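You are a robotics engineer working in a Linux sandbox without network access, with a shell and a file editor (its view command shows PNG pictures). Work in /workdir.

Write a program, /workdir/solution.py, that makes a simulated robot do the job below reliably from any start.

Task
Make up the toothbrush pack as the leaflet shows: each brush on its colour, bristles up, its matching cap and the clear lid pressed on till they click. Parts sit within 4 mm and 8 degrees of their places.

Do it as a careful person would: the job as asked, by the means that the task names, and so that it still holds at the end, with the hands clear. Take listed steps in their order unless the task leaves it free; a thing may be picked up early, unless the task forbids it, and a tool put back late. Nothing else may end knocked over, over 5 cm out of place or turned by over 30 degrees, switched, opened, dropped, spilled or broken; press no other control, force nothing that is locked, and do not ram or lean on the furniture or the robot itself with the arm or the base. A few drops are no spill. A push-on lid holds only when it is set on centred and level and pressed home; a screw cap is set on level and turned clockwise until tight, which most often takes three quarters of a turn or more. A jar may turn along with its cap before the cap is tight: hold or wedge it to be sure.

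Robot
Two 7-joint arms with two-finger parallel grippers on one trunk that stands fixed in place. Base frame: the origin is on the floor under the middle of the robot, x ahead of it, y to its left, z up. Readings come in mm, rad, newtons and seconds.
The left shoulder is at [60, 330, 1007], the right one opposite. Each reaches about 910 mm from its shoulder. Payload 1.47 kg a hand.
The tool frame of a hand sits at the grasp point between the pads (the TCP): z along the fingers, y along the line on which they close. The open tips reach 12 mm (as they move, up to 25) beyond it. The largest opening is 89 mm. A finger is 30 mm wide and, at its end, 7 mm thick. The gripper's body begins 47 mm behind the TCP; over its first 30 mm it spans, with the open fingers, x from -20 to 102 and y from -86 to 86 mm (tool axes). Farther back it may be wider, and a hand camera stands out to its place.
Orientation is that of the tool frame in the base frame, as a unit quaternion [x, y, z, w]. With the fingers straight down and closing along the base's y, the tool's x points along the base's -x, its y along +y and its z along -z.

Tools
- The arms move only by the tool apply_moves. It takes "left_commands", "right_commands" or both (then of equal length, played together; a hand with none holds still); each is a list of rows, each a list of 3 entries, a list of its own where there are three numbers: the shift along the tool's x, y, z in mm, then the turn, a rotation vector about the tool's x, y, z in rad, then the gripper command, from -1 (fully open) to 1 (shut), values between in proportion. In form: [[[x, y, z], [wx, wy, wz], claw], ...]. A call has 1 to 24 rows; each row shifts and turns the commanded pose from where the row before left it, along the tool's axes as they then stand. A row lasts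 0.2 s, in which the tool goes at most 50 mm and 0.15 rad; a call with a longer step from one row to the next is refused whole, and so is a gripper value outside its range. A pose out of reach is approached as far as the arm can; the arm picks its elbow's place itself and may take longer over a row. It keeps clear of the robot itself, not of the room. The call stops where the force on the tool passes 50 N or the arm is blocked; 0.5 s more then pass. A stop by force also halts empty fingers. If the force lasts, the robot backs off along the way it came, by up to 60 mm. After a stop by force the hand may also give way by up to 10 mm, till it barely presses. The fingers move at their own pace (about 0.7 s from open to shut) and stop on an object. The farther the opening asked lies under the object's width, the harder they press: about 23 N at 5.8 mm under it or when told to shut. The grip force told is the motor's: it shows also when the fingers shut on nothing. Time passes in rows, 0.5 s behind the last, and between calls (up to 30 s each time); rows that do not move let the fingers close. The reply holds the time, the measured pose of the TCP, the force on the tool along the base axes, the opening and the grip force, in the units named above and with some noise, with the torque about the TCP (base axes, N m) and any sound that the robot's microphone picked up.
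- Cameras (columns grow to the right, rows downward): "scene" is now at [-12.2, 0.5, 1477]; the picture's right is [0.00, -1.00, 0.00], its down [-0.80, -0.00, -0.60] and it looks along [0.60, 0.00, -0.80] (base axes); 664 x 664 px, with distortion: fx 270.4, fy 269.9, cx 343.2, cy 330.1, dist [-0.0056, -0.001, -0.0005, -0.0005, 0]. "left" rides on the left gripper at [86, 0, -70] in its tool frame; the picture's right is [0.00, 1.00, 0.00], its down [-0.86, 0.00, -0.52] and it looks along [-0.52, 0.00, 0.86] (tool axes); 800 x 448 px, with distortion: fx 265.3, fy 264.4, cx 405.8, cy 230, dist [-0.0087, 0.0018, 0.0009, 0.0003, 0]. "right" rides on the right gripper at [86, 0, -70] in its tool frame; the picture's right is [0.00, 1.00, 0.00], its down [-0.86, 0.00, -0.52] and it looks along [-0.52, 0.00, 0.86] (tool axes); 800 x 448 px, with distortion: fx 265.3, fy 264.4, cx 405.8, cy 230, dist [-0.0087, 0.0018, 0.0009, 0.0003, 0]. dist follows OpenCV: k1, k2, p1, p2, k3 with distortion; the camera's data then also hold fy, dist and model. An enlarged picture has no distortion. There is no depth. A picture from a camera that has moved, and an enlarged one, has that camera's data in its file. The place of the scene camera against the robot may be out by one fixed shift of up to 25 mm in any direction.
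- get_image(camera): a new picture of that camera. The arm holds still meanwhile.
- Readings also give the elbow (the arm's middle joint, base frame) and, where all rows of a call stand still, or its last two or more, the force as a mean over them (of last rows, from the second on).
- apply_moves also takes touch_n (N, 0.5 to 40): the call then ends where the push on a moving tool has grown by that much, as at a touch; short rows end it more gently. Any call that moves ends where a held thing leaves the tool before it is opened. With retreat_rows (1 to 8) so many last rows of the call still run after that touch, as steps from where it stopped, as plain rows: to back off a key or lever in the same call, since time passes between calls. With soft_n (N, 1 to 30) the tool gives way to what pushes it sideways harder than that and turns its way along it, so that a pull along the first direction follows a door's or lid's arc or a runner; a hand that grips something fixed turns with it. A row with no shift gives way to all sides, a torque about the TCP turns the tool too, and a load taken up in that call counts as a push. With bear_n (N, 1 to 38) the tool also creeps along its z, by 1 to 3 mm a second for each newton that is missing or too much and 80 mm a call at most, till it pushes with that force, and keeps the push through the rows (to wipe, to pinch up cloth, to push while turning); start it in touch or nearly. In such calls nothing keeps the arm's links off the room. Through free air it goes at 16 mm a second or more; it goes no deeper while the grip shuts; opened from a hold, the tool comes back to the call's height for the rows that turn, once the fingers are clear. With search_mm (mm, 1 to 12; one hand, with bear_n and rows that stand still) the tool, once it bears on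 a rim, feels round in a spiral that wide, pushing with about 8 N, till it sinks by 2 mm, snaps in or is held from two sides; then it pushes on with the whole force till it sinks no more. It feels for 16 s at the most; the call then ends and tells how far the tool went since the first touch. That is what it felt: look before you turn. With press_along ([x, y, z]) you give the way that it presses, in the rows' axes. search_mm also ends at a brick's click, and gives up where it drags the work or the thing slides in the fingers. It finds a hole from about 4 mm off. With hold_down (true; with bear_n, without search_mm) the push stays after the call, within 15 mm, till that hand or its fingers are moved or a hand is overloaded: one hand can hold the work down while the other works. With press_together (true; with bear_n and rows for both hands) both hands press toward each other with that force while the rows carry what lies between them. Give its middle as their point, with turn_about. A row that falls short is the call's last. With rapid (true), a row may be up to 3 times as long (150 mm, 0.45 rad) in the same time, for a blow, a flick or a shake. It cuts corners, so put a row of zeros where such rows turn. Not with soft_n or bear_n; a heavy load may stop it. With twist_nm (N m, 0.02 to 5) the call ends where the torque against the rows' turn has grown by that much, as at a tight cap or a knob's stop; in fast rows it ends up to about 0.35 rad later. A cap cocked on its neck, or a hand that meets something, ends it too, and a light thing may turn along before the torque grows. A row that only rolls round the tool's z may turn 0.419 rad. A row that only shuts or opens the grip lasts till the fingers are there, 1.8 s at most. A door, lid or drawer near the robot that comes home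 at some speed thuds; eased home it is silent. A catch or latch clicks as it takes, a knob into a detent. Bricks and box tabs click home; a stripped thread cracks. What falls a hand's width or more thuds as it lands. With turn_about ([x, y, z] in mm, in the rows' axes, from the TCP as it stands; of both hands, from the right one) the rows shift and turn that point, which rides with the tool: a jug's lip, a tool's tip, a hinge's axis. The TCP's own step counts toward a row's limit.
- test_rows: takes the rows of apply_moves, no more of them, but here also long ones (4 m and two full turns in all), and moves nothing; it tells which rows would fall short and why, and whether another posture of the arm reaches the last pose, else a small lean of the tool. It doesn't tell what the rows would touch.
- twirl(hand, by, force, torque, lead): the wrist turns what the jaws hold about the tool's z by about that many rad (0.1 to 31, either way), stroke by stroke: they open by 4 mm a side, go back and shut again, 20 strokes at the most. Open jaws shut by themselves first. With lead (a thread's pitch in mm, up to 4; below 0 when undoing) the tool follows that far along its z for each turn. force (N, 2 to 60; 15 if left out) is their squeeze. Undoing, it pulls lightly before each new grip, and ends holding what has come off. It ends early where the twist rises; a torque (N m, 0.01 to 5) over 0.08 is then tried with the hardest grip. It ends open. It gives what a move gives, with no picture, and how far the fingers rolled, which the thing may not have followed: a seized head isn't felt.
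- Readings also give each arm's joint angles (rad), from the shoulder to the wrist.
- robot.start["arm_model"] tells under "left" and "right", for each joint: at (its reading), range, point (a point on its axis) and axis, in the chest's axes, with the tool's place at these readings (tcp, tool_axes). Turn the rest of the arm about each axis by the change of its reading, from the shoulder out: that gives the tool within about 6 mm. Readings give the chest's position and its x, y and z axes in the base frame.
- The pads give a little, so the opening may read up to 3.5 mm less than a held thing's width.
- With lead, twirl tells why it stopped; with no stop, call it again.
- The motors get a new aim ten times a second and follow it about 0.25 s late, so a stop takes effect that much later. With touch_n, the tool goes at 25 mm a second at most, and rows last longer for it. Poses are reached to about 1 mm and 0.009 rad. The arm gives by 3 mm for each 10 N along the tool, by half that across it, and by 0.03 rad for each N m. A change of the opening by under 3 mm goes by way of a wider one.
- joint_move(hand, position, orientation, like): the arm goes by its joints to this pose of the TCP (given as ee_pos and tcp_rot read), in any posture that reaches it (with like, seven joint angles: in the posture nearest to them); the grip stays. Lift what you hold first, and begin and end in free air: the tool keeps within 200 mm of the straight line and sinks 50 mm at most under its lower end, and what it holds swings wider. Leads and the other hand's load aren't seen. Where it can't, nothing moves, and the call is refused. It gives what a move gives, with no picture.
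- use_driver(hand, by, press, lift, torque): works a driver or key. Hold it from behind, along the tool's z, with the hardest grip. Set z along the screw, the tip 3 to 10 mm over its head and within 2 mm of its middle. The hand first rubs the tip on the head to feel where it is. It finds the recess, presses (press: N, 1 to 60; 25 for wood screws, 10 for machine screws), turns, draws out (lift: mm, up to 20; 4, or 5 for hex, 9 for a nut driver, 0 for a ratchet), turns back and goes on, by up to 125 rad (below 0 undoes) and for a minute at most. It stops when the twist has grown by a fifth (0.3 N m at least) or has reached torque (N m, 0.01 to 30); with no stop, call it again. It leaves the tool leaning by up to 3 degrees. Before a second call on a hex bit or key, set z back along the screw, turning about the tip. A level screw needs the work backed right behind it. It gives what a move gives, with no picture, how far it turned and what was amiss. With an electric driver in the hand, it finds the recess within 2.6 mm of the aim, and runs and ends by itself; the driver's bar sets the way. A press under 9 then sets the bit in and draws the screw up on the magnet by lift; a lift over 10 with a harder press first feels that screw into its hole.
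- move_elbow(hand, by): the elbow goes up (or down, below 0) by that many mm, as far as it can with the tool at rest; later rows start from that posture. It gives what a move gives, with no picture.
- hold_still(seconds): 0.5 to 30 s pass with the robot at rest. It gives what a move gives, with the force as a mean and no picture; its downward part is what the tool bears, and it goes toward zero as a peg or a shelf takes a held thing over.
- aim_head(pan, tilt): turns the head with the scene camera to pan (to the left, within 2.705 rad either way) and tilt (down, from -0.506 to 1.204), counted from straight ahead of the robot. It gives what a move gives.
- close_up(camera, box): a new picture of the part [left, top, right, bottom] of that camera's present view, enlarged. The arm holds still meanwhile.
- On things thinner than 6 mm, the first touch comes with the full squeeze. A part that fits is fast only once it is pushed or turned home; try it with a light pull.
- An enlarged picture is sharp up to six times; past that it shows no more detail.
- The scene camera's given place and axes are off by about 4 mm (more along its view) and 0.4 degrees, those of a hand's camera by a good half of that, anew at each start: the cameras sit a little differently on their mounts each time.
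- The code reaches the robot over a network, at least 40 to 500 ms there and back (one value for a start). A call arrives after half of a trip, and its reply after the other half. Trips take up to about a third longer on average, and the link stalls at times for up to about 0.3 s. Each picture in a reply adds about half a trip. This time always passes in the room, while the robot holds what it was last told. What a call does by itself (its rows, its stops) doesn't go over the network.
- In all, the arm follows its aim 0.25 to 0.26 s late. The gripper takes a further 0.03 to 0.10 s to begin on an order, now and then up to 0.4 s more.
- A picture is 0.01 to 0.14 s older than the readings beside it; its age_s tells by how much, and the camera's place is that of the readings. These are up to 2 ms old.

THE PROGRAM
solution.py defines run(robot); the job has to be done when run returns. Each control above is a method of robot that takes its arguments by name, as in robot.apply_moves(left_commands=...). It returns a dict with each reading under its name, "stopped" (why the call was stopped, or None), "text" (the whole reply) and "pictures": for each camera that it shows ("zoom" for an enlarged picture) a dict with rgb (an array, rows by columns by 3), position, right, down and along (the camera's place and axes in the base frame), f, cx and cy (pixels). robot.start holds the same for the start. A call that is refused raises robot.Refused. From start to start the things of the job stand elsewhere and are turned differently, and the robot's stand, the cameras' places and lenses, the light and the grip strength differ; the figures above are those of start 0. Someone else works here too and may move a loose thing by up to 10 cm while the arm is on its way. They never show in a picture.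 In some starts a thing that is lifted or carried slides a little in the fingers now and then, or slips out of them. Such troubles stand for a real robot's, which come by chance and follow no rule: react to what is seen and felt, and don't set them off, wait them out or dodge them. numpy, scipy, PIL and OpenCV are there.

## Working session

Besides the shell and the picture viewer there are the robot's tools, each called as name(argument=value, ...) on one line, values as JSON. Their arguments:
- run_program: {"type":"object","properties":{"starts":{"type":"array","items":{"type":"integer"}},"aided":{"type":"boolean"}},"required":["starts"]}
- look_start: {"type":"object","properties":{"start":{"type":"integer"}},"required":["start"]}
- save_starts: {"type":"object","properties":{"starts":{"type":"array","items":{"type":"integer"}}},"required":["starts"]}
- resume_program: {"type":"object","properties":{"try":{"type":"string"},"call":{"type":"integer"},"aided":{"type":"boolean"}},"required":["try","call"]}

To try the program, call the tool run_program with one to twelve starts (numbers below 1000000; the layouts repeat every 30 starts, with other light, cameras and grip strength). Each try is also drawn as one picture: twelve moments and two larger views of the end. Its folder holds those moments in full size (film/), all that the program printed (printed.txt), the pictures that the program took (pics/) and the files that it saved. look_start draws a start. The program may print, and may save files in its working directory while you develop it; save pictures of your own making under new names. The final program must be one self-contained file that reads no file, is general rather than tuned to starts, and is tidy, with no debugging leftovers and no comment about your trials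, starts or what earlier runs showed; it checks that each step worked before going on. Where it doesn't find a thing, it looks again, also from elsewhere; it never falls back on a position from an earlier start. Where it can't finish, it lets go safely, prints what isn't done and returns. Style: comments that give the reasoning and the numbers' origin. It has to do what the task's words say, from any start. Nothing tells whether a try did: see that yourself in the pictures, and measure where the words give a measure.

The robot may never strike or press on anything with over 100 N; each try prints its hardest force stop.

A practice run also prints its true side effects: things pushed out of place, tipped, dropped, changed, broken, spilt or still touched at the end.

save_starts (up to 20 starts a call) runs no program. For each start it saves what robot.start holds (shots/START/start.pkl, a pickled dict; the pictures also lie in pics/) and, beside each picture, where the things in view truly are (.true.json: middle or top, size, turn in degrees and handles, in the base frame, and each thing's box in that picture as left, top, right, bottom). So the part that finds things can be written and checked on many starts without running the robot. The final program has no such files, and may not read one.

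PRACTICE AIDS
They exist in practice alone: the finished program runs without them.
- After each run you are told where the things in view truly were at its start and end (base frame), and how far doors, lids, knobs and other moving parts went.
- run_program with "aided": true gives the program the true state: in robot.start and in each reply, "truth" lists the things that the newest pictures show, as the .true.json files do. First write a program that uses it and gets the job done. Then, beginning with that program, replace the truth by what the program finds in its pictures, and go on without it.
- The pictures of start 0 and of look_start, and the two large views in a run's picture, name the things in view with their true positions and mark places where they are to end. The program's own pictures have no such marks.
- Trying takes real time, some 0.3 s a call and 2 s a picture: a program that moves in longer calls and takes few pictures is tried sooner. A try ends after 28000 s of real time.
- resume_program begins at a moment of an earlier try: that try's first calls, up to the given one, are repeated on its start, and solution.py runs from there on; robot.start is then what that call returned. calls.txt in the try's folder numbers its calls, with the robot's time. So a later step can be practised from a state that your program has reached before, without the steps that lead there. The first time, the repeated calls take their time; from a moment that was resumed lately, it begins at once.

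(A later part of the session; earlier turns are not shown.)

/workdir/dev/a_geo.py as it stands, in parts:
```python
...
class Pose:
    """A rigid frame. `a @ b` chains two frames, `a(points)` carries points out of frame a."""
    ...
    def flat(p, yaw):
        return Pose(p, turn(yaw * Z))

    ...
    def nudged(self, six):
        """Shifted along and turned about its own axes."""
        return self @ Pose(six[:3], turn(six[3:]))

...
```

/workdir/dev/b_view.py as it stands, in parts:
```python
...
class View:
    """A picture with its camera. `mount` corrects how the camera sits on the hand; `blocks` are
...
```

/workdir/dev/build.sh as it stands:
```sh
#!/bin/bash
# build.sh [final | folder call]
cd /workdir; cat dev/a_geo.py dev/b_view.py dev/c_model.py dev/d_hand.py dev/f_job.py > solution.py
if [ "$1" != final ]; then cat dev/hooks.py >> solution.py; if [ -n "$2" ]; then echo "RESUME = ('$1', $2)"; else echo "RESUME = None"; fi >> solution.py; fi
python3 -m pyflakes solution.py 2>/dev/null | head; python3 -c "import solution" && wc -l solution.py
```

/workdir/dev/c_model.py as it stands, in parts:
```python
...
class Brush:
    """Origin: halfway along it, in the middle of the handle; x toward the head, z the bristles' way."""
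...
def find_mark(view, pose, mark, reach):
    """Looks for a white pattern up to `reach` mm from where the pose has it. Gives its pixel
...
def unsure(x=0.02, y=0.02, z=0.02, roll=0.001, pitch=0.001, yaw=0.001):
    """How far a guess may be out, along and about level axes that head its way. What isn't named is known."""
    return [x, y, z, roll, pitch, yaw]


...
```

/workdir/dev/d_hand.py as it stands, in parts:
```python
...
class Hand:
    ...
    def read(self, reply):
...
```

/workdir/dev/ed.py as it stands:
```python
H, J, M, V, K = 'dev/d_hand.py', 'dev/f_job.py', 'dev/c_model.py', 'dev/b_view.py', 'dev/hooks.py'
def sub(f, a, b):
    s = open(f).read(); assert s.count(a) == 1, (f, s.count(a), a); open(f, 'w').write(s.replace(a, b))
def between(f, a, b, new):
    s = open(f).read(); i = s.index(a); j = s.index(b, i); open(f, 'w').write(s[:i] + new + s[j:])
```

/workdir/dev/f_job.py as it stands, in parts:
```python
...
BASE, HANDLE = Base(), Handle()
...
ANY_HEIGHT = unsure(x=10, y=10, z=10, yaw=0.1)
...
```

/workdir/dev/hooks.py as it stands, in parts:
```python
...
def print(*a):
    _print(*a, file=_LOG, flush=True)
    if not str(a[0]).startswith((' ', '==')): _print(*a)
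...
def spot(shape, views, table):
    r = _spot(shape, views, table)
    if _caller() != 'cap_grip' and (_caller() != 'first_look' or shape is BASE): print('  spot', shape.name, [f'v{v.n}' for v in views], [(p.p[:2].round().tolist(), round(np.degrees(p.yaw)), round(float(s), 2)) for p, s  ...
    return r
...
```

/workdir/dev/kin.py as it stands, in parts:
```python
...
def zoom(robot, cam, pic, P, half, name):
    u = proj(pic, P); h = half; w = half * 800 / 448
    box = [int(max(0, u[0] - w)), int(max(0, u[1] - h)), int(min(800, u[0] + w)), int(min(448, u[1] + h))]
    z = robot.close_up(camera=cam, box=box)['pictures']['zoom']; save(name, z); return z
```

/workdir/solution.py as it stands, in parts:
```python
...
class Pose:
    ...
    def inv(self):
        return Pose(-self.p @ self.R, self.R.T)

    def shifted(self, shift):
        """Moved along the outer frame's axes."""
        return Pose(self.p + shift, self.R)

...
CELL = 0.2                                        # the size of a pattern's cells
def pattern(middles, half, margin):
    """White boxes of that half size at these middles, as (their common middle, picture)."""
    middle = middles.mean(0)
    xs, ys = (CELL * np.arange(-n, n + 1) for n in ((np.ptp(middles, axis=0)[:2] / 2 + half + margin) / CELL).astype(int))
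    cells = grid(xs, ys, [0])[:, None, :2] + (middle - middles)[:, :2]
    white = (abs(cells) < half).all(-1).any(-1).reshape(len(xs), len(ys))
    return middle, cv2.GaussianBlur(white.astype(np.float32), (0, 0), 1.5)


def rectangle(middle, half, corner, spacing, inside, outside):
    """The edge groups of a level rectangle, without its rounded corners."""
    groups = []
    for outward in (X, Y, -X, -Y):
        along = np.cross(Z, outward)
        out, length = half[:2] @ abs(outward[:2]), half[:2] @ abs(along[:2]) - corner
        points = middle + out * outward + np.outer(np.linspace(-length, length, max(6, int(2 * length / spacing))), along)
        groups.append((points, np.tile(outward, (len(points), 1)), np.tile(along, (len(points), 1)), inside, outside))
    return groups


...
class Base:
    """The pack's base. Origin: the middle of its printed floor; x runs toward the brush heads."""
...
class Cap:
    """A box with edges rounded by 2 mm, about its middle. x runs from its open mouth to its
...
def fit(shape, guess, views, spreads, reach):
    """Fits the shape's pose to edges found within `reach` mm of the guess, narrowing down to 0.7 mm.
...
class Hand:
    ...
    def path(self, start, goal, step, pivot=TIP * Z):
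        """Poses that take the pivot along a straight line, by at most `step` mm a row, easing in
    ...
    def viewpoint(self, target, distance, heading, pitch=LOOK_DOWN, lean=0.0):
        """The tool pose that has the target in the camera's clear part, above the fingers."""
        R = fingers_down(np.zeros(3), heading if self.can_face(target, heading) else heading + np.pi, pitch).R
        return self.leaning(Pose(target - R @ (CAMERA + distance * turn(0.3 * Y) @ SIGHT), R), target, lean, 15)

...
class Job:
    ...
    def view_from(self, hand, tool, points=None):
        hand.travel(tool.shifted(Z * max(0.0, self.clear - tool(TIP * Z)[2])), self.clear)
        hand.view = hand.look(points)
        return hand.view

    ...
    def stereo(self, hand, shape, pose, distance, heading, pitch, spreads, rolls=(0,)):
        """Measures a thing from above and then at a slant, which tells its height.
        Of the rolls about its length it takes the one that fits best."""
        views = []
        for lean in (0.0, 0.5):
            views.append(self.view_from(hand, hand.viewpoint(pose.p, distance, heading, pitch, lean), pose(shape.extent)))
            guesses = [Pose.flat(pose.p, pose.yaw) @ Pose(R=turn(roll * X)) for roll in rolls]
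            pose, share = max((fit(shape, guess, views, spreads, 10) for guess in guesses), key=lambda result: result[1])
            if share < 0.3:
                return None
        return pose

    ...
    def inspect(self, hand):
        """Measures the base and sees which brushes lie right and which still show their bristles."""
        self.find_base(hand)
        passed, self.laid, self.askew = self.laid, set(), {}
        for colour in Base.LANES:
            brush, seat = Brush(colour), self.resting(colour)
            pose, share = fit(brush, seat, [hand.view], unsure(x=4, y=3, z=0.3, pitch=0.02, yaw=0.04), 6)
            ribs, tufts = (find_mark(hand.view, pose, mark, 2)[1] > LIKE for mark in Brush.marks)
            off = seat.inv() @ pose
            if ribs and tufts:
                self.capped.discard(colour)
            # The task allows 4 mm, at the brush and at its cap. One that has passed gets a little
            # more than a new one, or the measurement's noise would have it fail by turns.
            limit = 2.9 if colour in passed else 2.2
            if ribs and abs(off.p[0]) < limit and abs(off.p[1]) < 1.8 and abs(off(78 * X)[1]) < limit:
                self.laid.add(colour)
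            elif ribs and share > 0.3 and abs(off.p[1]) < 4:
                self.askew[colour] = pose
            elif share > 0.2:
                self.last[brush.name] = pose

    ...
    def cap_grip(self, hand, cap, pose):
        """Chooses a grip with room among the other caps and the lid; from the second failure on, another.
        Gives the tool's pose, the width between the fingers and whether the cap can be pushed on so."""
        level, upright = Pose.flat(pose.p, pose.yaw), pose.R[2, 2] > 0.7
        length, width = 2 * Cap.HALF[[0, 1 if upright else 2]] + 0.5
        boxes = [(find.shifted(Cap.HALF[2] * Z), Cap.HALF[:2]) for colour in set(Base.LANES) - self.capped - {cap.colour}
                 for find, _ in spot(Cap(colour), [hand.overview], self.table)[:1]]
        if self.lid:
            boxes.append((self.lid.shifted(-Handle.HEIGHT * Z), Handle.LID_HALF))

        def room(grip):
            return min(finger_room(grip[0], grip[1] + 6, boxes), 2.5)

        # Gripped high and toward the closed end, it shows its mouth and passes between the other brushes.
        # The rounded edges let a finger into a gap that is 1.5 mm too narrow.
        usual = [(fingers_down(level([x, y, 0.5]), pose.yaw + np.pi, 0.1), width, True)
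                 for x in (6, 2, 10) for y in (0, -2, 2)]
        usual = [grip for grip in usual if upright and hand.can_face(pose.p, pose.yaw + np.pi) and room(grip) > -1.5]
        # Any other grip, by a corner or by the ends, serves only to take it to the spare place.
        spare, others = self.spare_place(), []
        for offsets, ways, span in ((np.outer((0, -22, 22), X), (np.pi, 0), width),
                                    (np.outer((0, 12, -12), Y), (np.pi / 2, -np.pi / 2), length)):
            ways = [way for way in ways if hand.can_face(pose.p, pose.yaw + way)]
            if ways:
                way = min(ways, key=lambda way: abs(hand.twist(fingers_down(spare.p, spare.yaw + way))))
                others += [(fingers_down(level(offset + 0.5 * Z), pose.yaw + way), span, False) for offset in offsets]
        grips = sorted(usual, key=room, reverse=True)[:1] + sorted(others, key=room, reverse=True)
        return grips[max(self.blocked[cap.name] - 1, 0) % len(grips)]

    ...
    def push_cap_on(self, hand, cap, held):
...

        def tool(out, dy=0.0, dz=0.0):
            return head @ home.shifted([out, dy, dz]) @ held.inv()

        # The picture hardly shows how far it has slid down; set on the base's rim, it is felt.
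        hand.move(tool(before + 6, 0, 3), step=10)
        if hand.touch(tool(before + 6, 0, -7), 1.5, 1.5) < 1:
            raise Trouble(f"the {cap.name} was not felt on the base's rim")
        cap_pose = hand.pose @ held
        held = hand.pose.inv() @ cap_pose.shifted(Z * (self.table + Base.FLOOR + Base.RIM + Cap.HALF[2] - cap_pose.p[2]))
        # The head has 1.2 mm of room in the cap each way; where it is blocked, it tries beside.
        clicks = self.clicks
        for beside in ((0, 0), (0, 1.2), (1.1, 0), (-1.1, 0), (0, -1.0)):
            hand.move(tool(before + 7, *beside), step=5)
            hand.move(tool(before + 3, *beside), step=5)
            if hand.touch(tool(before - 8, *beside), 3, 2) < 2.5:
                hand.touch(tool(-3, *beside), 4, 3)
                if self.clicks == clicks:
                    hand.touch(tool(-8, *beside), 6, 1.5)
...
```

```bash
cd /workdir && python3 - <<'EOF'
import sys
sys.path.insert(0,'dev')
from ed import *
sub(M, '''    xs, ys = (CELL * np.arange(-n, n + 1) for n in ((np.ptp(middles, axis=0)[:2] / 2 + half + margin) / CELL).astype(int))
''', '''    extent = np.ptp(middles, axis=0)[:2] / 2 + half + margin
    xs, ys = (CELL * np.arange(-n, n + 1) for n in (extent / CELL).astype(int))
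''')
sub(M, '''        points = middle + out * outward + np.outer(np.linspace(-length, length, max(6, int(2 * length / spacing))), along)
''', '''        steps = np.linspace(-length, length, max(6, int(2 * length / spacing)))
        points = middle + out * outward + np.outer(steps, along)
''')
sub(J, '''            views.append(self.view_from(hand, hand.viewpoint(pose.p, distance, heading, pitch, lean), pose(shape.extent)))
''', '''            tool = hand.viewpoint(pose.p, distance, heading, pitch, lean)
            views.append(self.view_from(hand, tool, pose(shape.extent)))
''')
sub(J, '''            pose, share = max((fit(shape, guess, views, spreads, 10) for guess in guesses), key=lambda result: result[1])
''', '''            fits = [fit(shape, guess, views, spreads, 10) for guess in guesses]
            pose, share = max(fits, key=lambda result: result[1])
''')
sub(J, '''        boxes = [(find.shifted(Cap.HALF[2] * Z), Cap.HALF[:2]) for colour in set(Base.LANES) - self.capped - {cap.colour}
''', '''        boxes = [(find.shifted(Cap.HALF[2] * Z), Cap.HALF[:2])
                 for colour in set(Base.LANES) - self.capped - {cap.colour}
''')
sub(J, '''        cap_pose = hand.pose @ held
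        held = hand.pose.inv() @ cap_pose.shifted(Z * (self.table + Base.FLOOR + Base.RIM + Cap.HALF[2] - cap_pose.p[2]))
''', '''        on_rim = hand.pose @ held
        on_rim.p[2] = self.table + Base.FLOOR + Base.RIM + Cap.HALF[2]
        held = hand.pose.inv() @ on_rim
''')
EOF
dev/build.sh final && awk 'length>120' solution.py; md5sum solution.py; cp solution.py old/c7/final.py
```

```text
1355 solution.py
55d2acfaa1bd97f17b7328925a5a68a8  solution.py
```

run_program(starts=[128,129,130,131,132,133,134,135,136,137,138,139])

```text
start 128: the program ran to its end; ended at 829 s after 333 calls; force stops 0; side effects: none; picture: runs/053_start128/film.png
truly, at the start (base frame, mm): toothbrush pack base middle [763.0, 83.0, 750.0], turned 86.0 degrees; blue toothbrush middle [714.0, 355.0, 763.0], turned -178.0 degrees; pink toothbrush middle [614.0, 351.0, 763.0], turned -178.0 degrees; green toothbrush middle [764.0, 356.0, 763.0], turned -178.0 degrees; orange toothbrush middle [664.0, 353.0, 763.0], turned -178.0 degrees; blue brush cap middle [658.0, -167.0, 754.0], turned 180.0 degrees; pink brush cap middle [758.0, -167.0, 754.0], turned 180.0 degrees; green brush cap middle [608.0, -167.0, 754.0], turned 180.0 degrees; orange brush cap middle [708.0, -167.0, 754.0], turned 180.0 degrees; pack lid middle [683.0, -284.0, 769.0], turned 0.0 degrees; cap tray middle [683.0, -247.0, 747.0], turned -90.0 degrees
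truly, at the end (base frame, mm): toothbrush pack base middle [656.0, 50.0, 750.0], turned -91.0 degrees; blue toothbrush middle [610.0, 50.0, 762.0], turned 179.0 degrees; pink toothbrush middle [641.0, 51.0, 762.0], turned 179.0 degrees; green toothbrush middle [672.0, 50.0, 762.0], turned 179.0 degrees; orange toothbrush middle [703.0, 50.0, 762.0], turned 179.0 degrees; blue brush cap middle [609.0, -27.0, 756.0], turned 179.0 degrees; pink brush cap middle [639.0, -26.0, 756.0], turned 179.0 degrees; green brush cap middle [670.0, -28.0, 756.0], turned 179.0 degrees; orange brush cap middle [702.0, -28.0, 756.0], turned 179.0 degrees; pack lid middle [656.0, 50.0, 769.0], turned 89.0 degrees; toothbrush tray middle [689.0, 352.0, 747.0], turned -88.0 degrees; cap tray middle [683.0, -247.0, 747.0], turned -90.0 degrees
Trouble: a finger landed on something at the pink cap
The pack is made up.

start 129: the program ran to its end; ended at 674 s after 299 calls; force stops 0; side effects: none; picture: runs/053_start129/film.png
truly, at the start (base frame, mm): toothbrush pack base middle [693.0, -1.0, 750.0], turned 166.0 degrees; blue toothbrush middle [694.0, 281.0, 763.0], turned -159.0 degrees; pink toothbrush middle [600.0, 245.0, 763.0], turned -159.0 degrees; green toothbrush middle [740.0, 299.0, 763.0], turned -159.0 degrees; orange toothbrush middle [647.0, 263.0, 763.0], turned -159.0 degrees; blue brush cap middle [658.0, -217.0, 754.0], turned 180.0 degrees; pink brush cap middle [758.0, -217.0, 754.0], turned 180.0 degrees; green brush cap middle [608.0, -217.0, 754.0], turned 180.0 degrees; orange brush cap middle [708.0, -217.0, 754.0], turned 180.0 degrees; pack lid middle [683.0, -334.0, 769.0], turned 0.0 degrees; toothbrush tray middle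 [671.0, 271.0, 747.0], turned -69.0 degrees
truly, at the end (base frame, mm): toothbrush pack base middle [641.0, -9.0, 750.0], turned -90.0 degrees; blue toothbrush middle [594.0, -9.0, 762.0], turned -180.0 degrees; pink toothbrush middle [626.0, -8.0, 762.0], turned -180.0 degrees; green toothbrush middle [656.0, -9.0, 762.0], turned -180.0 degrees; orange toothbrush middle [687.0, -8.0, 762.0], turned -180.0 degrees; blue brush cap middle [595.0, -86.0, 756.0], turned -180.0 degrees; pink brush cap middle [626.0, -86.0, 756.0], turned -180.0 degrees; green brush cap middle [656.0, -86.0, 756.0], turned -180.0 degrees; orange brush cap middle [688.0, -85.0, 756.0], turned -180.0 degrees; pack lid middle [641.0, -9.0, 771.0], turned 90.0 degrees; toothbrush tray middle [670.0, 272.0, 747.0], turned -69.0 degrees; cap tray middle [683.0, -297.0, 747.0], turned -90.0 degrees
Trouble: the base's rim is not between the fingers
The pack is made up.

start 130: the program ran to its end; ended at 617 s after 279 calls; force stops 0; side effects: none; picture: runs/053_start130/film.png
truly, at the start (base frame, mm): toothbrush pack base middle [709.0, 73.0, 750.0], turned -135.0 degrees; blue toothbrush middle [708.0, 365.0, 763.0], turned 179.0 degrees; pink toothbrush middle [608.0, 367.0, 763.0], turned 179.0 degrees; green toothbrush middle [758.0, 364.0, 763.0], turned 179.0 degrees; orange toothbrush middle [658.0, 366.0, 763.0], turned 179.0 degrees; blue brush cap middle [658.0, -117.0, 754.0], turned -180.0 degrees; pink brush cap middle [758.0, -117.0, 754.0], turned 180.0 degrees; green brush cap middle [608.0, -117.0, 754.0], turned 180.0 degrees; orange brush cap middle [708.0, -117.0, 754.0], turned 180.0 degrees; pack lid middle [683.0, -234.0, 769.0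], turned 0.0 degrees; toothbrush tray middle [683.0, 364.0, 747.0], turned -91.0 degrees
truly, at the end (base frame, mm): toothbrush pack base middle [650.0, 86.0, 750.0], turned -90.0 degrees; blue toothbrush middle [603.0, 86.0, 762.0], turned 178.0 degrees; pink toothbrush middle [634.0, 87.0, 762.0], turned 180.0 degrees; green toothbrush middle [665.0, 86.0, 762.0], turned 180.0 degrees; orange toothbrush middle [696.0, 86.0, 762.0], turned 180.0 degrees; blue brush cap middle [601.0, 8.0, 756.0], turned 178.0 degrees; pink brush cap middle [634.0, 9.0, 756.0], turned -180.0 degrees; green brush cap middle [665.0, 9.0, 756.0], turned 180.0 degrees; orange brush cap middle [696.0, 9.0, 756.0], turned 180.0 degrees; pack lid middle [650.0, 86.0, 771.0], turned 90.0 degrees; toothbrush tray middle [683.0, 364.0, 747.0], turned -91.0 degrees; cap tray middle [683.0, -197.0, 747.0], turned -90.0 degrees
The pack is made up.

start 131: the program ran to its end; ended at 612 s after 290 calls; force stops 0; side effects: none; picture: runs/053_start131/film.png
truly, at the start (base frame, mm): toothbrush pack base middle [644.0, 28.0, 750.0], turned -7.0 degrees; blue toothbrush middle [690.0, 288.0, 763.0], turned 166.0 degrees; pink toothbrush middle [592.0, 311.0, 763.0], turned 166.0 degrees; green toothbrush middle [738.0, 276.0, 763.0], turned 166.0 degrees; orange toothbrush middle [641.0, 299.0, 763.0], turned 166.0 degrees; blue brush cap middle [658.0, -217.0, 754.0], turned -180.0 degrees; pink brush cap middle [758.0, -217.0, 754.0], turned 180.0 degrees; green brush cap middle [608.0, -217.0, 754.0], turned 180.0 degrees; orange brush cap middle [708.0, -217.0, 754.0], turned 180.0 degrees; pack lid middle [683.0, -334.0, 769.0], turned 0.0 degrees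; cap tray middle [683.0, -297.0, 747.0], turned -90.0 degrees; toothbrush tray middle [665.0, 292.0, 747.0], turned -104.0 degrees
truly, at the end (base frame, mm): toothbrush pack base middle [648.0, 0.0, 750.0], turned -91.0 degrees; blue toothbrush middle [601.0, 1.0, 762.0], turned 179.0 degrees; pink toothbrush middle [632.0, 0.0, 762.0], turned 179.0 degrees; green toothbrush middle [663.0, 0.0, 762.0], turned 179.0 degrees; orange toothbrush middle [694.0, 0.0, 762.0], turned 179.0 degrees; blue brush cap middle [600.0, -77.0, 756.0], turned 179.0 degrees; pink brush cap middle [631.0, -77.0, 756.0], turned 179.0 degrees; green brush cap middle [662.0, -77.0, 756.0], turned 179.0 degrees; orange brush cap middle [693.0, -77.0, 756.0], turned 179.0 degrees; pack lid middle [648.0, 0.0, 771.0], turned 89.0 degrees; toothbrush tray middle [665.0, 292.0, 747.0], turned -104.0 degrees; cap tray middle [683.0, -297.0, 747.0], turned -90.0 degrees
The pack is made up.

start 132: the program ran to its end; ended at 712 s after 297 calls; force stops 0; side effects: none; picture: runs/053_start132/film.png
truly, at the start (base frame, mm): toothbrush pack base middle [687.0, 17.0, 750.0], turned 6.0 degrees; blue toothbrush middle [712.0, 346.0, 763.0], turned -176.0 degrees; pink toothbrush middle [612.0, 340.0, 763.0], turned -176.0 degrees; green toothbrush middle [762.0, 349.0, 763.0], turned -176.0 degrees; orange toothbrush middle [662.0, 343.0, 763.0], turned -176.0 degrees; blue brush cap middle [658.0, -167.0, 754.0], turned 180.0 degrees; pink brush cap middle [758.0, -167.0, 754.0], turned 180.0 degrees; green brush cap middle [608.0, -167.0, 754.0], turned 180.0 degrees; orange brush cap middle [708.0, -167.0, 754.0], turned 180.0 degrees; pack lid middle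 [683.0, -284.0, 769.0], turned 0.0 degrees; toothbrush tray middle [687.0, 343.0, 747.0], turned -86.0 degrees
truly, at the end (base frame, mm): toothbrush pack base middle [647.0, 45.0, 750.0], turned -89.0 degrees; blue toothbrush middle [601.0, 45.0, 762.0], turned -179.0 degrees; pink toothbrush middle [632.0, 46.0, 762.0], turned -179.0 degrees; green toothbrush middle [663.0, 45.0, 762.0], turned -179.0 degrees; orange toothbrush middle [694.0, 47.0, 762.0], turned -179.0 degrees; blue brush cap middle [602.0, -33.0, 756.0], turned -180.0 degrees; pink brush cap middle [632.0, -32.0, 756.0], turned -179.0 degrees; green brush cap middle [663.0, -32.0, 756.0], turned -179.0 degrees; orange brush cap middle [694.0, -31.0, 756.0], turned -179.0 degrees; pack lid middle [647.0, 45.0, 769.0], turned 91.0 degrees; toothbrush tray middle [687.0, 343.0, 747.0], turned -86.0 degrees; cap tray middle [683.0, -247.0, 747.0], turned -90.0 degrees
The pack is made up.

start 133: the program ran to its end; ended at 657 s after 287 calls; force stops 0; side effects: none; picture: runs/053_start133/film.png
truly, at the start (base frame, mm): toothbrush pack base middle [611.0, 39.0, 750.0], turned 25.0 degrees; blue toothbrush middle [712.0, 299.0, 763.0], turned 174.0 degrees; pink toothbrush middle [612.0, 309.0, 763.0], turned 174.0 degrees; green toothbrush middle [762.0, 294.0, 763.0], turned 174.0 degrees; orange toothbrush middle [662.0, 304.0, 763.0], turned 174.0 degrees; blue brush cap middle [658.0, -167.0, 754.0], turned -180.0 degrees; pink brush cap middle [758.0, -167.0, 754.0], turned 180.0 degrees; green brush cap middle [608.0, -167.0, 754.0], turned 180.0 degrees; orange brush cap middle [708.0, -167.0, 754.0], turned 180.0 degrees; pack lid middle [683.0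, -284.0, 769.0], turned 0.0 degrees; toothbrush tray middle [687.0, 300.0, 747.0], turned -96.0 degrees; cap tray middle [683.0, -247.0, 747.0], turned -90.0 degrees
truly, at the end (base frame, mm): toothbrush pack base middle [651.0, 25.0, 750.0], turned -90.0 degrees; blue toothbrush middle [604.0, 26.0, 762.0], turned -180.0 degrees; pink toothbrush middle [635.0, 26.0, 762.0], turned 180.0 degrees; green toothbrush middle [667.0, 26.0, 762.0], turned 178.0 degrees; orange toothbrush middle [697.0, 26.0, 762.0], turned -180.0 degrees; blue brush cap middle [604.0, -52.0, 756.0], turned -180.0 degrees; pink brush cap middle [635.0, -52.0, 756.0], turned 180.0 degrees; green brush cap middle [664.0, -51.0, 756.0], turned 178.0 degrees; orange brush cap middle [697.0, -52.0, 756.0], turned -180.0 degrees; pack lid middle [651.0, 25.0, 769.0], turned 90.0 degrees; toothbrush tray middle [687.0, 300.0, 747.0], turned -96.0 degrees; cap tray middle [683.0, -247.0, 747.0], turned -90.0 degrees
The pack is made up.

start 134: the program ran to its end; ended at 627 s after 288 calls; force stops 0; side effects: none; picture: runs/053_start134/film.png
truly, at the start (base frame, mm): toothbrush pack base middle [689.0, 49.0, 750.0], turned -178.0 degrees; blue toothbrush middle [753.0, 321.0, 763.0], turned -177.0 degrees; pink toothbrush middle [653.0, 315.0, 763.0], turned -177.0 degrees; green toothbrush middle [803.0, 324.0, 763.0], turned -177.0 degrees; orange toothbrush middle [703.0, 318.0, 763.0], turned -177.0 degrees; blue brush cap middle [708.0, -167.0, 754.0], turned 180.0 degrees; pink brush cap middle [808.0, -167.0, 754.0], turned 180.0 degrees; green brush cap middle [658.0, -167.0, 754.0], turned 180.0 degrees; orange brush cap middle [758.0, -167.0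, 754.0], turned 180.0 degrees; pack lid middle [733.0, -284.0, 769.0], turned 0.0 degrees; cap tray middle [733.0, -247.0, 747.0], turned -90.0 degrees
truly, at the end (base frame, mm): toothbrush pack base middle [650.0, 37.0, 750.0], turned -90.0 degrees; blue toothbrush middle [604.0, 38.0, 762.0], turned 180.0 degrees; pink toothbrush middle [635.0, 39.0, 762.0], turned 180.0 degrees; green toothbrush middle [666.0, 39.0, 762.0], turned 180.0 degrees; orange toothbrush middle [697.0, 39.0, 762.0], turned 180.0 degrees; blue brush cap middle [603.0, -40.0, 756.0], turned 180.0 degrees; pink brush cap middle [634.0, -39.0, 757.0], turned -179.0 degrees; green brush cap middle [665.0, -39.0, 756.0], turned 180.0 degrees; orange brush cap middle [696.0, -39.0, 756.0], turned 180.0 degrees; pack lid middle [650.0, 37.0, 769.0], turned 90.0 degrees; toothbrush tray middle [728.0, 318.0, 747.0], turned -87.0 degrees; cap tray middle [733.0, -247.0, 747.0], turned -90.0 degrees
The pack is made up.

start 135: the program ran to its end; ended at 630 s after 283 calls; force stops 0; side effects: none; picture: runs/053_start135/film.png
truly, at the start (base frame, mm): toothbrush pack base middle [620.0, 110.0, 750.0], turned 78.0 degrees; blue toothbrush middle [709.0, 402.0, 763.0], turned -177.0 degrees; pink toothbrush middle [609.0, 397.0, 763.0], turned -177.0 degrees; green toothbrush middle [759.0, 405.0, 763.0], turned -177.0 degrees; orange toothbrush middle [659.0, 400.0, 763.0], turned -177.0 degrees; blue brush cap middle [659.0, -114.0, 754.0], turned 172.0 degrees; pink brush cap middle [758.0, -129.0, 754.0], turned 172.0 degrees; green brush cap middle [610.0, -107.0, 754.0], turned 172.0 degrees; orange brush cap middle [709.0, -121.0, 754.0], turned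 172.0 degrees; pack lid middle [667.0, -234.0, 769.0], turned -8.0 degrees
truly, at the end (base frame, mm): toothbrush pack base middle [652.0, 100.0, 750.0], turned -90.0 degrees; blue toothbrush middle [606.0, 100.0, 762.0], turned 178.0 degrees; pink toothbrush middle [636.0, 100.0, 762.0], turned 180.0 degrees; green toothbrush middle [667.0, 99.0, 762.0], turned 180.0 degrees; orange toothbrush middle [698.0, 100.0, 762.0], turned 180.0 degrees; blue brush cap middle [603.0, 23.0, 756.0], turned 178.0 degrees; pink brush cap middle [636.0, 22.0, 756.0], turned 180.0 degrees; green brush cap middle [667.0, 22.0, 756.0], turned 180.0 degrees; orange brush cap middle [698.0, 23.0, 756.0], turned 180.0 degrees; pack lid middle [652.0, 100.0, 769.0], turned 90.0 degrees; toothbrush tray middle [684.0, 399.0, 747.0], turned -87.0 degrees; cap tray middle [672.0, -197.0, 747.0], turned -98.0 degrees
The pack is made up.

start 136: the program ran to its end; ended at 640 s after 294 calls; force stops 0; side effects: none; picture: runs/053_start136/film.png
truly, at the start (base frame, mm): toothbrush pack base middle [701.0, -20.0, 750.0], turned -85.0 degrees; blue toothbrush middle [710.0, 250.0, 763.0], turned 168.0 degrees; pink toothbrush middle [613.0, 271.0, 763.0], turned 168.0 degrees; green toothbrush middle [759.0, 240.0, 763.0], turned 168.0 degrees; orange toothbrush middle [661.0, 261.0, 763.0], turned 168.0 degrees; blue brush cap middle [658.0, -217.0, 754.0], turned 180.0 degrees; pink brush cap middle [758.0, -217.0, 754.0], turned 180.0 degrees; green brush cap middle [608.0, -217.0, 754.0], turned 180.0 degrees; orange brush cap middle [708.0, -217.0, 754.0], turned 180.0 degrees; pack lid middle [683.0, -334.0, 769.0], turned 0.0 degrees
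truly, at the end (base frame, mm): toothbrush pack base middle [639.0, -17.0, 750.0], turned -91.0 degrees; blue toothbrush middle [592.0, -16.0, 762.0], turned 179.0 degrees; pink toothbrush middle [623.0, -16.0, 762.0], turned 179.0 degrees; green toothbrush middle [654.0, -16.0, 762.0], turned 179.0 degrees; orange toothbrush middle [685.0, -16.0, 762.0], turned 179.0 degrees; blue brush cap middle [591.0, -94.0, 756.0], turned 179.0 degrees; pink brush cap middle [622.0, -93.0, 756.0], turned 179.0 degrees; green brush cap middle [653.0, -93.0, 756.0], turned 179.0 degrees; orange brush cap middle [684.0, -94.0, 756.0], turned 179.0 degrees; pack lid middle [639.0, -17.0, 769.0], turned 89.0 degrees; cap tray middle [683.0, -297.0, 747.0], turned -90.0 degrees; toothbrush tray middle [686.0, 254.0, 747.0], turned -102.0 degrees
The pack is made up.

start 137: the program ran to its end; ended at 820 s after 311 calls; force stops 0; side effects: none; picture: runs/053_start137/film.png
truly, at the start (base frame, mm): toothbrush pack base middle [694.0, -50.0, 750.0], turned 114.0 degrees; blue toothbrush middle [728.0, 229.0, 763.0], turned -179.0 degrees; pink toothbrush middle [628.0, 228.0, 763.0], turned -179.0 degrees; green toothbrush middle [778.0, 230.0, 763.0], turned -179.0 degrees; orange toothbrush middle [678.0, 229.0, 763.0], turned -179.0 degrees; blue brush cap middle [708.0, -267.0, 754.0], turned 180.0 degrees; pink brush cap middle [808.0, -267.0, 754.0], turned 180.0 degrees; green brush cap middle [658.0, -267.0, 754.0], turned 180.0 degrees; orange brush cap middle [758.0, -267.0, 754.0], turned 180.0 degrees; pack lid middle [733.0, -384.0, 769.0], turned 0.0 degrees; blue tray middle [813.0, 733.0, 755.0], turned -90.0 degrees
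truly, at the end (base frame, mm): toothbrush pack base middle [620.0, -57.0, 750.0], turned -91.0 degrees; blue toothbrush middle [573.0, -55.0, 762.0], turned 179.0 degrees; pink toothbrush middle [604.0, -56.0, 762.0], turned 179.0 degrees; green toothbrush middle [635.0, -56.0, 762.0], turned 179.0 degrees; orange toothbrush middle [666.0, -56.0, 762.0], turned 179.0 degrees; blue brush cap middle [571.0, -133.0, 756.0], turned 179.0 degrees; pink brush cap middle [602.0, -134.0, 756.0], turned 179.0 degrees; green brush cap middle [633.0, -134.0, 756.0], turned 179.0 degrees; orange brush cap middle [664.0, -134.0, 756.0], turned 179.0 degrees; pack lid middle [620.0, -57.0, 769.0], turned 89.0 degrees; cap tray middle [733.0, -347.0, 747.0], turned -90.0 degrees; toothbrush tray middle [704.0, 228.0, 747.0], turned -89.0 degrees
Trouble: the fingers shut to 0.1 mm at the orange cap
The pack is made up.

start 138: the program ran to its end; ended at 726 s after 316 calls; force stops 0; side effects: none; picture: runs/053_start138/film.png
truly, at the start (base frame, mm): toothbrush pack base middle [694.0, -30.0, 750.0], turned 71.0 degrees; blue toothbrush middle [719.0, 286.0, 763.0], turned 169.0 degrees; pink toothbrush middle [620.0, 305.0, 763.0], turned 169.0 degrees; green toothbrush middle [768.0, 277.0, 763.0], turned 169.0 degrees; orange toothbrush middle [669.0, 296.0, 763.0], turned 169.0 degrees; blue brush cap middle [658.0, -217.0, 754.0], turned 180.0 degrees; pink brush cap middle [758.0, -217.0, 754.0], turned 180.0 degrees; green brush cap middle [608.0, -217.0, 754.0], turned 180.0 degrees; orange brush cap middle [708.0, -217.0, 754.0], turned 180.0 degrees; pack lid middle [683.0, -334.0, 769.0], turned 0.0 degrees; toothbrush tray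 middle [694.0, 290.0, 747.0], turned -101.0 degrees
truly, at the end (base frame, mm): toothbrush pack base middle [647.0, -6.0, 750.0], turned -90.0 degrees; blue toothbrush middle [600.0, -6.0, 762.0], turned 180.0 degrees; pink toothbrush middle [631.0, -5.0, 762.0], turned 179.0 degrees; green toothbrush middle [663.0, -6.0, 762.0], turned 178.0 degrees; orange toothbrush middle [693.0, -6.0, 762.0], turned 180.0 degrees; blue brush cap middle [600.0, -84.0, 756.0], turned 180.0 degrees; pink brush cap middle [630.0, -83.0, 756.0], turned 179.0 degrees; green brush cap middle [660.0, -84.0, 756.0], turned 178.0 degrees; orange brush cap middle [693.0, -83.0, 756.0], turned 180.0 degrees; pack lid middle [647.0, -6.0, 769.0], turned 90.0 degrees; cap tray middle [683.0, -297.0, 747.0], turned -90.0 degrees; toothbrush tray middle [694.0, 290.0, 747.0], turned -101.0 degrees
Trouble: the base's floor was not felt where it was seen
The pack is made up.

start 139: the program ran to its end; ended at 636 s after 279 calls; force stops 0; side effects: none; picture: runs/053_start139/film.png
truly, at the start (base frame, mm): toothbrush pack base middle [637.0, -19.0, 750.0], turned -180.0 degrees; blue toothbrush middle [706.0, 295.0, 763.0], turned 166.0 degrees; pink toothbrush middle [609.0, 319.0, 763.0], turned 166.0 degrees; green toothbrush middle [754.0, 282.0, 763.0], turned 166.0 degrees; orange toothbrush middle [657.0, 307.0, 763.0], turned 166.0 degrees; blue brush cap middle [658.0, -217.0, 754.0], turned 180.0 degrees; pink brush cap middle [758.0, -217.0, 754.0], turned 180.0 degrees; green brush cap middle [608.0, -217.0, 754.0], turned 180.0 degrees; orange brush cap middle [708.0, -217.0, 754.0], turned 180.0 degrees; pack lid middle [683.0, -334.0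, 769.0], turned 0.0 degrees; toothbrush tray middle [681.0, 299.0, 747.0], turned -104.0 degrees; cap tray middle [683.0, -297.0, 747.0], turned -90.0 degrees
truly, at the end (base frame, mm): toothbrush pack base middle [651.0, 4.0, 750.0], turned -91.0 degrees; blue toothbrush middle [604.0, 4.0, 762.0], turned 179.0 degrees; pink toothbrush middle [635.0, 4.0, 762.0], turned 178.0 degrees; green toothbrush middle [666.0, 5.0, 762.0], turned 179.0 degrees; orange toothbrush middle [697.0, 4.0, 762.0], turned 179.0 degrees; blue brush cap middle [602.0, -74.0, 756.0], turned 179.0 degrees; pink brush cap middle [633.0, -73.0, 756.0], turned 178.0 degrees; green brush cap middle [664.0, -73.0, 756.0], turned 179.0 degrees; orange brush cap middle [695.0, -74.0, 756.0], turned 179.0 degrees; pack lid middle [651.0, 4.0, 769.0], turned 89.0 degrees; toothbrush tray middle [681.0, 299.0, 747.0], turned -104.0 degrees; cap tray middle [683.0, -297.0, 747.0], turned -90.0 degrees
The pack is made up.
```

```bash
cd /workdir && ls runs/053_start135 runs/053_start135/film; ls runs/053_start135/pics | tail -4; python3 - <<'EOF'
import numpy as np
# base x,y,yaw | 4 brushes x,y,yaw | 4 caps x,y | lid x,y,yaw   (the reported true end states)
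T={128:(656,50,-91,[(610,50,179),(641,51,179),(672,50,179),(703,50,179)],[(609,-27),(639,-26),(670,-28),(702,-28)],(656,50,89)),
129:(641,-9,-90,[(594,-9,180),(626,-8,180),(656,-9,180),(687,-8,180)],[(595,-86),(626,-86),(656,-86),(688,-85)],(641,-9,90)),
130:(650,86,-90,[(603,86,178),(634,87,180),(665,86,180),(696,86,180)],[(601,8),(634,9),(665,9),(696,9)],(650,86,90)),
131:(648,0,-91,[(601,1,179),(632,0,179),(663,0,179),(694,0,179)],[(600,-77),(631,-77),(662,-77),(693,-77)],(648,0,89)),
132:(647,45,-89,[(601,45,181),(632,46,181),(663,45,181),(694,47,181)],[(602,-33),(632,-32),(663,-32),(694,-31)],(647,45,91)),
133:(651,25,-90,[(604,26,180),(635,26,180),(667,26,178),(697,26,180)],[(604,-52),(635,-52),(664,-51),(697,-52)],(651,25,90)),
134:(650,37,-90,[(604,38,180),(635,39,180),(666,39,180),(697,39,180)],[(603,-40),(634,-39),(665,-39),(696,-39)],(650,37,90)),
135:(652,100,-90,[(606,100,178),(636,100,180),(667,99,180),(698,100,180)],[(603,23),(636,22),(667,22),(698,23)],(652,100,90)),
136:(639,-17,-91,[(592,-16,179),(623,-16,179),(654,-16,179),(685,-16,179)],[(591,-94),(622,-93),(653,-93),(684,-94)],(639,-17,89)),
137:(620,-57,-91,[(573,-55,179),(604,-56,179),(635,-56,179),(666,-56,179)],[(571,-133),(602,-134),(633,-134),(664,-134)],(620,-57,89)),
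138:(647,-6,-90,[(600,-6,180),(631,-5,179),(663,-6,178),(693,-6,180)],[(600,-84),(630,-83),(660,-84),(693,-83)],(647,-6,90)),
139:(651,4,-91,[(604,4,179),(635,4,178),(666,5,179),(697,4,179)],[(602,-74),(633,-73),(664,-73),(695,-74)],(651,4,89))}
L=(-46.5,-15.5,15.5,46.5)
for s,(x,y,a,B,C,lid) in T.items():
    c,n=np.cos(np.radians(a)),np.sin(np.radians(a)); loc=lambda p:np.array([c*(p[0]-x)+n*(p[1]-y),-n*(p[0]-x)+c*(p[1]-y)])
    print(s,'brush',[round(float(np.linalg.norm(loc(b)-[-2,l])),1) for b,l in zip(B,L)],'cap',[round(float(np.linalg.norm(loc(b)-[76.3,l])),1) for b,l in zip(C,L)],'yaw',max(abs(b[2]-a-270) for b in B),'lid',loc(lid).round(1))
EOF
```

```text
runs/053_start135:
calls.txt
film
film.png
pics
printed.txt
solution.py

runs/053_start135/film:
00_0s.png
01_25s.png
02_54s.png
03_82s.png
04_117s.png
05_150s.png
06_203s.png
07_257s.png
08_323s.png
09_404s.png
10_529s.png
11_630s.png
301_zoom.json
301_zoom.png
307_zoom.json
307_zoom.png
128 brush [2.8, 1.4, 1.8, 1.3] cap [1.7, 0.2, 1.5, 1.2] yaw 0 lid [-0.  0.]
129 brush [2.1, 1.1, 2.1, 1.1] cap [0.9, 0.9, 0.9, 0.6] yaw 0 lid [0. 0.]
130 brush [2.1, 1.1, 2.1, 2.1] cap [3.0, 0.9, 0.9, 0.9] yaw 2 lid [0. 0.]
131 brush [1.9, 2.3, 1.8, 1.3] cap [1.5, 1.0, 0.5, 0.2] yaw 0 lid [-0.  0.]
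132 brush [1.3, 0.9, 2.3, 1.0] cap [0.9, 0.9, 1.3, 1.0] yaw 0 lid [0. 0.]
133 brush [1.1, 1.1, 1.1, 1.1] cap [0.9, 0.9, 2.5, 0.9] yaw 2 lid [0. 0.]
134 brush [1.1, 0.5, 0.5, 0.5] cap [0.9, 0.6, 0.6, 0.6] yaw 0 lid [0. 0.]
135 brush [2.1, 2.1, 3.0, 2.1] cap [2.6, 1.8, 1.8, 0.9] yaw 2 lid [0. 0.]
136 brush [1.9, 1.4, 0.9, 0.6] cap [1.5, 0.2, 0.6, 0.2] yaw 0 lid [-0.  0.]
137 brush [1.0, 1.4, 0.9, 0.6] cap [1.3, 1.5, 1.2, 1.2] yaw 0 lid [-0.  0.]
138 brush [2.1, 1.1, 2.1, 2.1] cap [1.8, 1.7, 3.0, 0.9] yaw 2 lid [0. 0.]
139 brush [2.9, 2.3, 0.9, 1.3] cap [2.8, 1.5, 1.2, 1.5] yaw 1 lid [-0.  0.]
```

View /workdir/runs/053_start135/film.png

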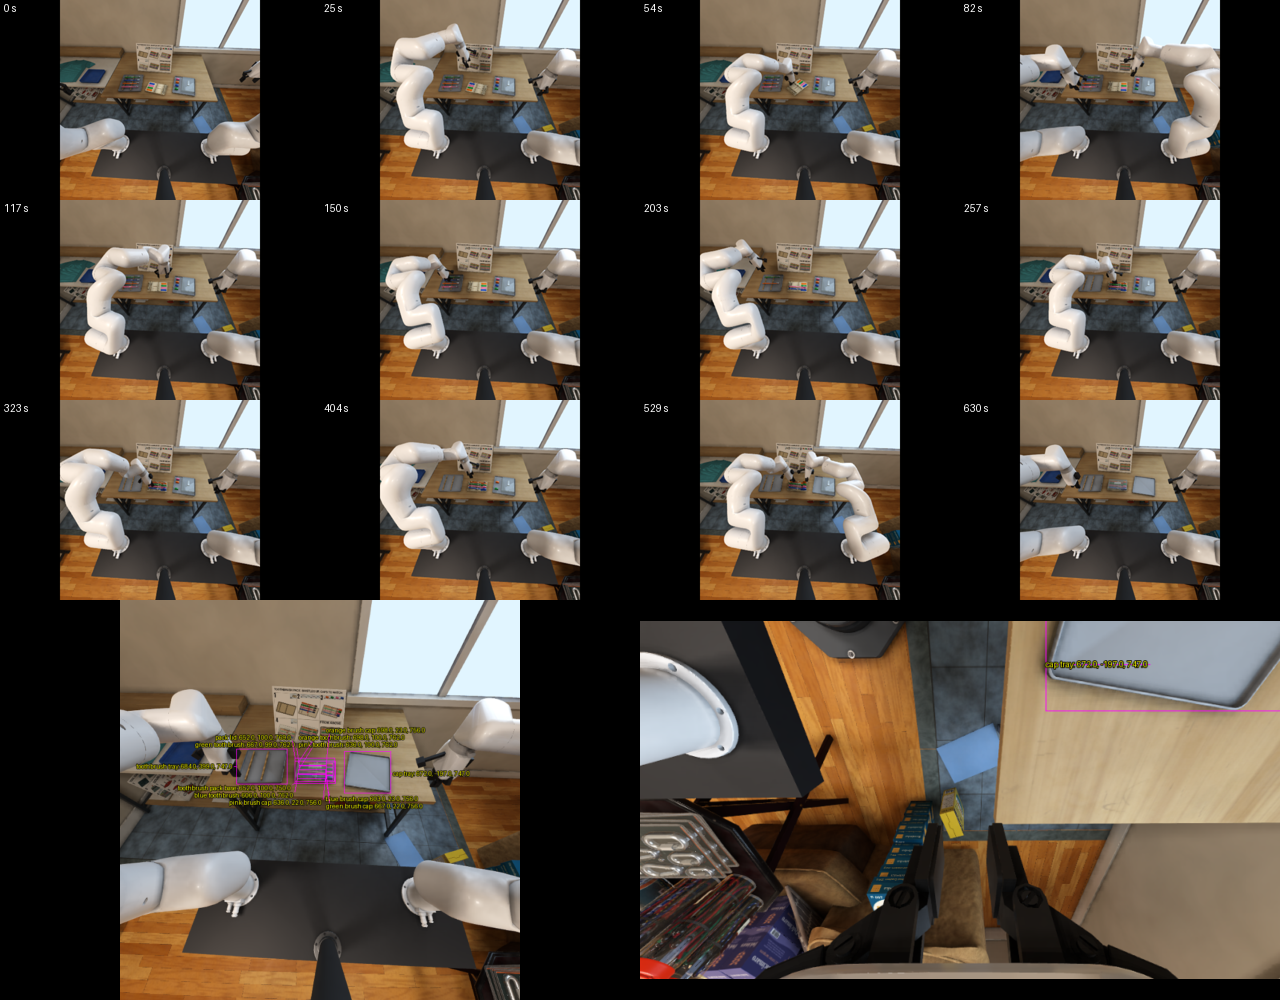

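```bash
cd /workdir && cat > dev/lastlook.py <<'EOF'
import sys, glob, json, numpy as np, cv2
sys.path.insert(0,'/workdir')
exec(open('/workdir/old/c7/final.py').read())
np.set_printoptions(precision=1, suppress=True, linewidth=200)
def load(f):
    d=json.load(open(f.replace('.png','.json'))); d['rgb']=cv2.imread(f)[...,::-1]; return View(d)
for run in sys.argv[1:]:
    print(run)
    for f in sorted(glob.glob(f'runs/{run}/pics/*zoom.png'))[-22:]:
        v=load(f)
        if not 940<v.camera.p[2]<1020: continue
        b=spot(BASE,[v],740)
        g=b[0][0] if b else None
        if g is None:
            c=v.camera.p+v.camera.R[:,2]*(744-v.camera.p[2])/v.camera.R[2,2]; g=Pose.flat(c,-np.pi/2)
        p,s=fit(BASE,Pose.flat([*g.p[:2],744],g.yaw),[v],ANY_HEIGHT,14); p=Pose.flat(p.p,p.yaw)
        out=[]
        for c,y in Base.LANES.items():
            cap=find_mark(v,p@Pose([-2,y,13.3]),Brush.TUFTS,4)[1]<0.5
            seat=(p@Pose([-2,y,13.3])).nudged(np.array([0,0,.7,0,.1,0])*cap)
            q,sh=fit(Brush(c),seat,[v],unsure(x=4,y=3,z=.3,pitch=.02,yaw=.04),6); o=seat.inv()@q
            out.append(f"{c[0]}{'C' if cap else ' '} x{o.p[0]:4.1f} y{o.p[1]:4.1f} a{np.degrees(o.yaw):4.1f} cap{o(78*X)[1]:4.1f}")
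        print(' ',f[-12:-9],round(s,2),' | '.join(out))
EOF
timeout 500 python3 dev/lastlook.py 053_start130 053_start133 053_start135 053_start138
```

```text
053_start130
  187 0.82 bC x 0.6 y-0.1 a 0.1 cap 0.0 | p  x-0.6 y 0.2 a 0.2 cap 0.5 | g  x 0.1 y-0.4 a 0.2 cap-0.2 | o  x 0.5 y 0.1 a 0.1 cap 0.2
  222 0.81 bC x 1.0 y 0.1 a-1.4 cap-1.7 | pC x 0.1 y-0.5 a-0.1 cap-0.7 | g  x 0.2 y-0.4 a 0.2 cap-0.2 | o  x 0.6 y 0.2 a-0.1 cap 0.0
  257 0.76 bC x 1.3 y 0.2 a-1.4 cap-1.7 | pC x 0.3 y-0.4 a-0.1 cap-0.5 | gC x 0.5 y-0.4 a 0.0 cap-0.4 | o  x 0.7 y 0.1 a 0.0 cap 0.2
  292 0.7 bC x 1.4 y 0.1 a-1.3 cap-1.6 | pC x 0.4 y-0.4 a-0.1 cap-0.5 | gC x 0.7 y-0.3 a 0.1 cap-0.2 | oC x 0.4 y-0.2 a 0.4 cap 0.3
  297 0.0 bC x 0.0 y 0.0 a 0.0 cap 0.0 | pC x 0.0 y 0.0 a 0.0 cap 0.0 | gC x 0.0 y 0.0 a 0.0 cap 0.0 | oC x 0.0 y 0.0 a 0.0 cap 0.0
  303 0.7 bC x 1.3 y 0.2 a-1.4 cap-1.7 | pC x 0.4 y-0.4 a-0.1 cap-0.5 | gC x 0.8 y-0.3 a 0.1 cap-0.1 | oC x 0.6 y-0.1 a 0.2 cap 0.1
053_start133
  197 0.85 bC x 0.2 y-0.7 a-0.3 cap-1.1 | p  x 0.4 y-0.6 a 0.0 cap-0.5 | g  x-0.0 y-0.4 a 0.1 cap-0.3 | o  x 0.5 y-0.2 a-0.3 cap-0.6
  232 0.79 bC x 0.2 y-0.7 a-0.2 cap-1.0 | pC x 0.1 y-0.7 a-0.3 cap-1.1 | g  x-0.1 y-0.5 a 0.1 cap-0.3 | o  x 0.5 y-0.2 a-0.2 cap-0.4
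  266 0.73 bC x 0.5 y-0.7 a-0.3 cap-1.1 | pC x 0.5 y-0.7 a-0.2 cap-0.9 | gC x-0.0 y-0.5 a-0.0 cap-0.5 | o  x 0.5 y-0.3 a-0.2 cap-0.5
  301 0.7 bC x 0.7 y-0.7 a-0.3 cap-1.1 | pC x 0.5 y-0.7 a-0.2 cap-0.9 | gC x 0.1 y-0.0 a-1.8 cap-2.5 | oC x 0.4 y-0.3 a 0.4 cap 0.3
  306 0.0 bC x 0.0 y 0.0 a 0.0 cap 0.0 | pC x 0.0 y 0.0 a 0.0 cap 0.0 | gC x 0.0 y 0.0 a 0.0 cap 0.0 | oC x 0.0 y 0.0 a 0.0 cap 0.0
  312 0.68 bC x 0.9 y-0.7 a-0.2 cap-1.0 | pC x 0.6 y-0.6 a-0.2 cap-0.9 | gC x 0.2 y-0.1 a-1.8 cap-2.6 | oC x 0.5 y-0.3 a 0.4 cap 0.2
053_start135
  189 0.92 bC x 0.1 y-0.1 a 0.1 cap 0.1 | p  x 0.6 y-0.4 a-0.1 cap-0.5 | g  x 0.3 y-0.4 a 0.0 cap-0.4 | o  x 0.7 y-0.3 a-0.0 cap-0.3
  225 0.83 bC x 0.5 y 0.0 a-1.7 cap-2.3 | pC x 0.7 y-0.4 a-0.3 cap-0.7 | g  x 0.3 y-0.4 a 0.1 cap-0.3 | o  x 0.6 y-0.2 a-0.1 cap-0.3
  261 0.79 bC x 0.7 y-0.1 a-1.7 cap-2.3 | pC x 0.7 y-0.4 a-0.3 cap-0.9 | gC x 1.5 y-0.3 a 0.2 cap-0.0 | o  x 0.6 y-0.2 a 0.1 cap-0.1
  296 0.73 bC x 0.9 y-0.1 a-1.6 cap-2.3 | pC x 1.1 y-0.4 a-0.2 cap-0.7 | gC x 1.6 y-0.2 a 0.2 cap 0.0 | oC x 0.3 y-0.0 a 0.1 cap 0.0
  301 0.0 bC x 0.0 y 0.0 a 0.0 cap 0.0 | pC x 0.0 y 0.0 a 0.0 cap 0.0 | gC x 0.0 y 0.0 a 0.0 cap 0.0 | oC x 0.0 y 0.0 a 0.0 cap 0.0
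  307 0.74 bC x 0.9 y-0.1 a-1.6 cap-2.3 | pC x 1.1 y-0.4 a-0.3 cap-0.8 | gC x 1.7 y-0.3 a 0.2 cap-0.1 | oC x 0.4 y-0.1 a 0.1 cap 0.1
053_start138
  232 0.86 bC x 0.8 y-0.5 a 0.0 cap-0.4 | p  x-0.2 y-0.1 a-0.2 cap-0.3 | g  x 0.7 y-0.4 a 0.0 cap-0.3 | o  x-0.6 y 0.5 a 0.1 cap 0.7
  266 0.77 bC x 1.1 y-0.5 a-0.1 cap-0.6 | pC x-0.1 y-0.3 a-0.1 cap-0.5 | g  x 0.7 y-0.4 a 0.1 cap-0.3 | o  x-0.6 y 0.5 a-0.0 cap 0.4
  302 0.71 bC x 1.3 y-0.5 a-0.1 cap-0.6 | pC x 0.1 y-0.4 a-0.3 cap-0.8 | gC x 0.3 y-0.3 a-0.1 cap-0.4 | o  x-0.4 y 0.4 a 0.6 cap 1.3
  337 0.67 bC x 1.4 y-0.6 a 0.0 cap-0.6 | pC x 0.1 y-0.5 a-0.4 cap-1.0 | gC x 0.7 y 0.0 a-1.7 cap-2.3 | oC x 0.1 y-0.2 a 0.2 cap 0.1
  342 0.0 bC x 0.0 y 0.0 a 0.0 cap 0.0 | pC x 0.0 y 0.0 a 0.0 cap 0.0 | gC x 0.0 y 0.0 a 0.0 cap 0.0 | oC x 0.0 y 0.0 a 0.0 cap 0.0
  348 0.68 bC x 1.4 y-0.5 a-0.0 cap-0.5 | pC x 0.2 y-0.4 a-0.3 cap-0.9 | gC x 0.7 y 0.2 a-1.7 cap-2.2 | oC x 0.1 y-0.1 a 0.3 cap 0.3
```

```bash
cd /workdir && python3 - <<'EOF'
import sys
sys.path.insert(0,'dev')
from ed import *
sub(J, '''            limit = 2.9 if colour in passed else 2.2
            if ribs and abs(off.p[0]) < limit and abs(off.p[1]) < 1.8 and abs(off(78 * X)[1]) < limit:
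''', '''            limit = 2.9 if colour in passed else 2.2
            miss = max(np.linalg.norm((off(x * X) - x * X)[:2]) for x in (0, 78))
            if ribs and miss < limit and abs(off.p[1]) < 1.8:
''')
EOF
dev/build.sh final && diff old/c7/final.py solution.py; md5sum solution.py
```

```text
1356 solution.py
1036c1036,1037
<             if ribs and abs(off.p[0]) < limit and abs(off.p[1]) < 1.8 and abs(off(78 * X)[1]) < limit:
---
>             miss = max(np.linalg.norm((off(x * X) - x * X)[:2]) for x in (0, 78))
>             if ribs and miss < limit and abs(off.p[1]) < 1.8:
0c54e70f425559c19bd0013665bdce2c  solution.py
```

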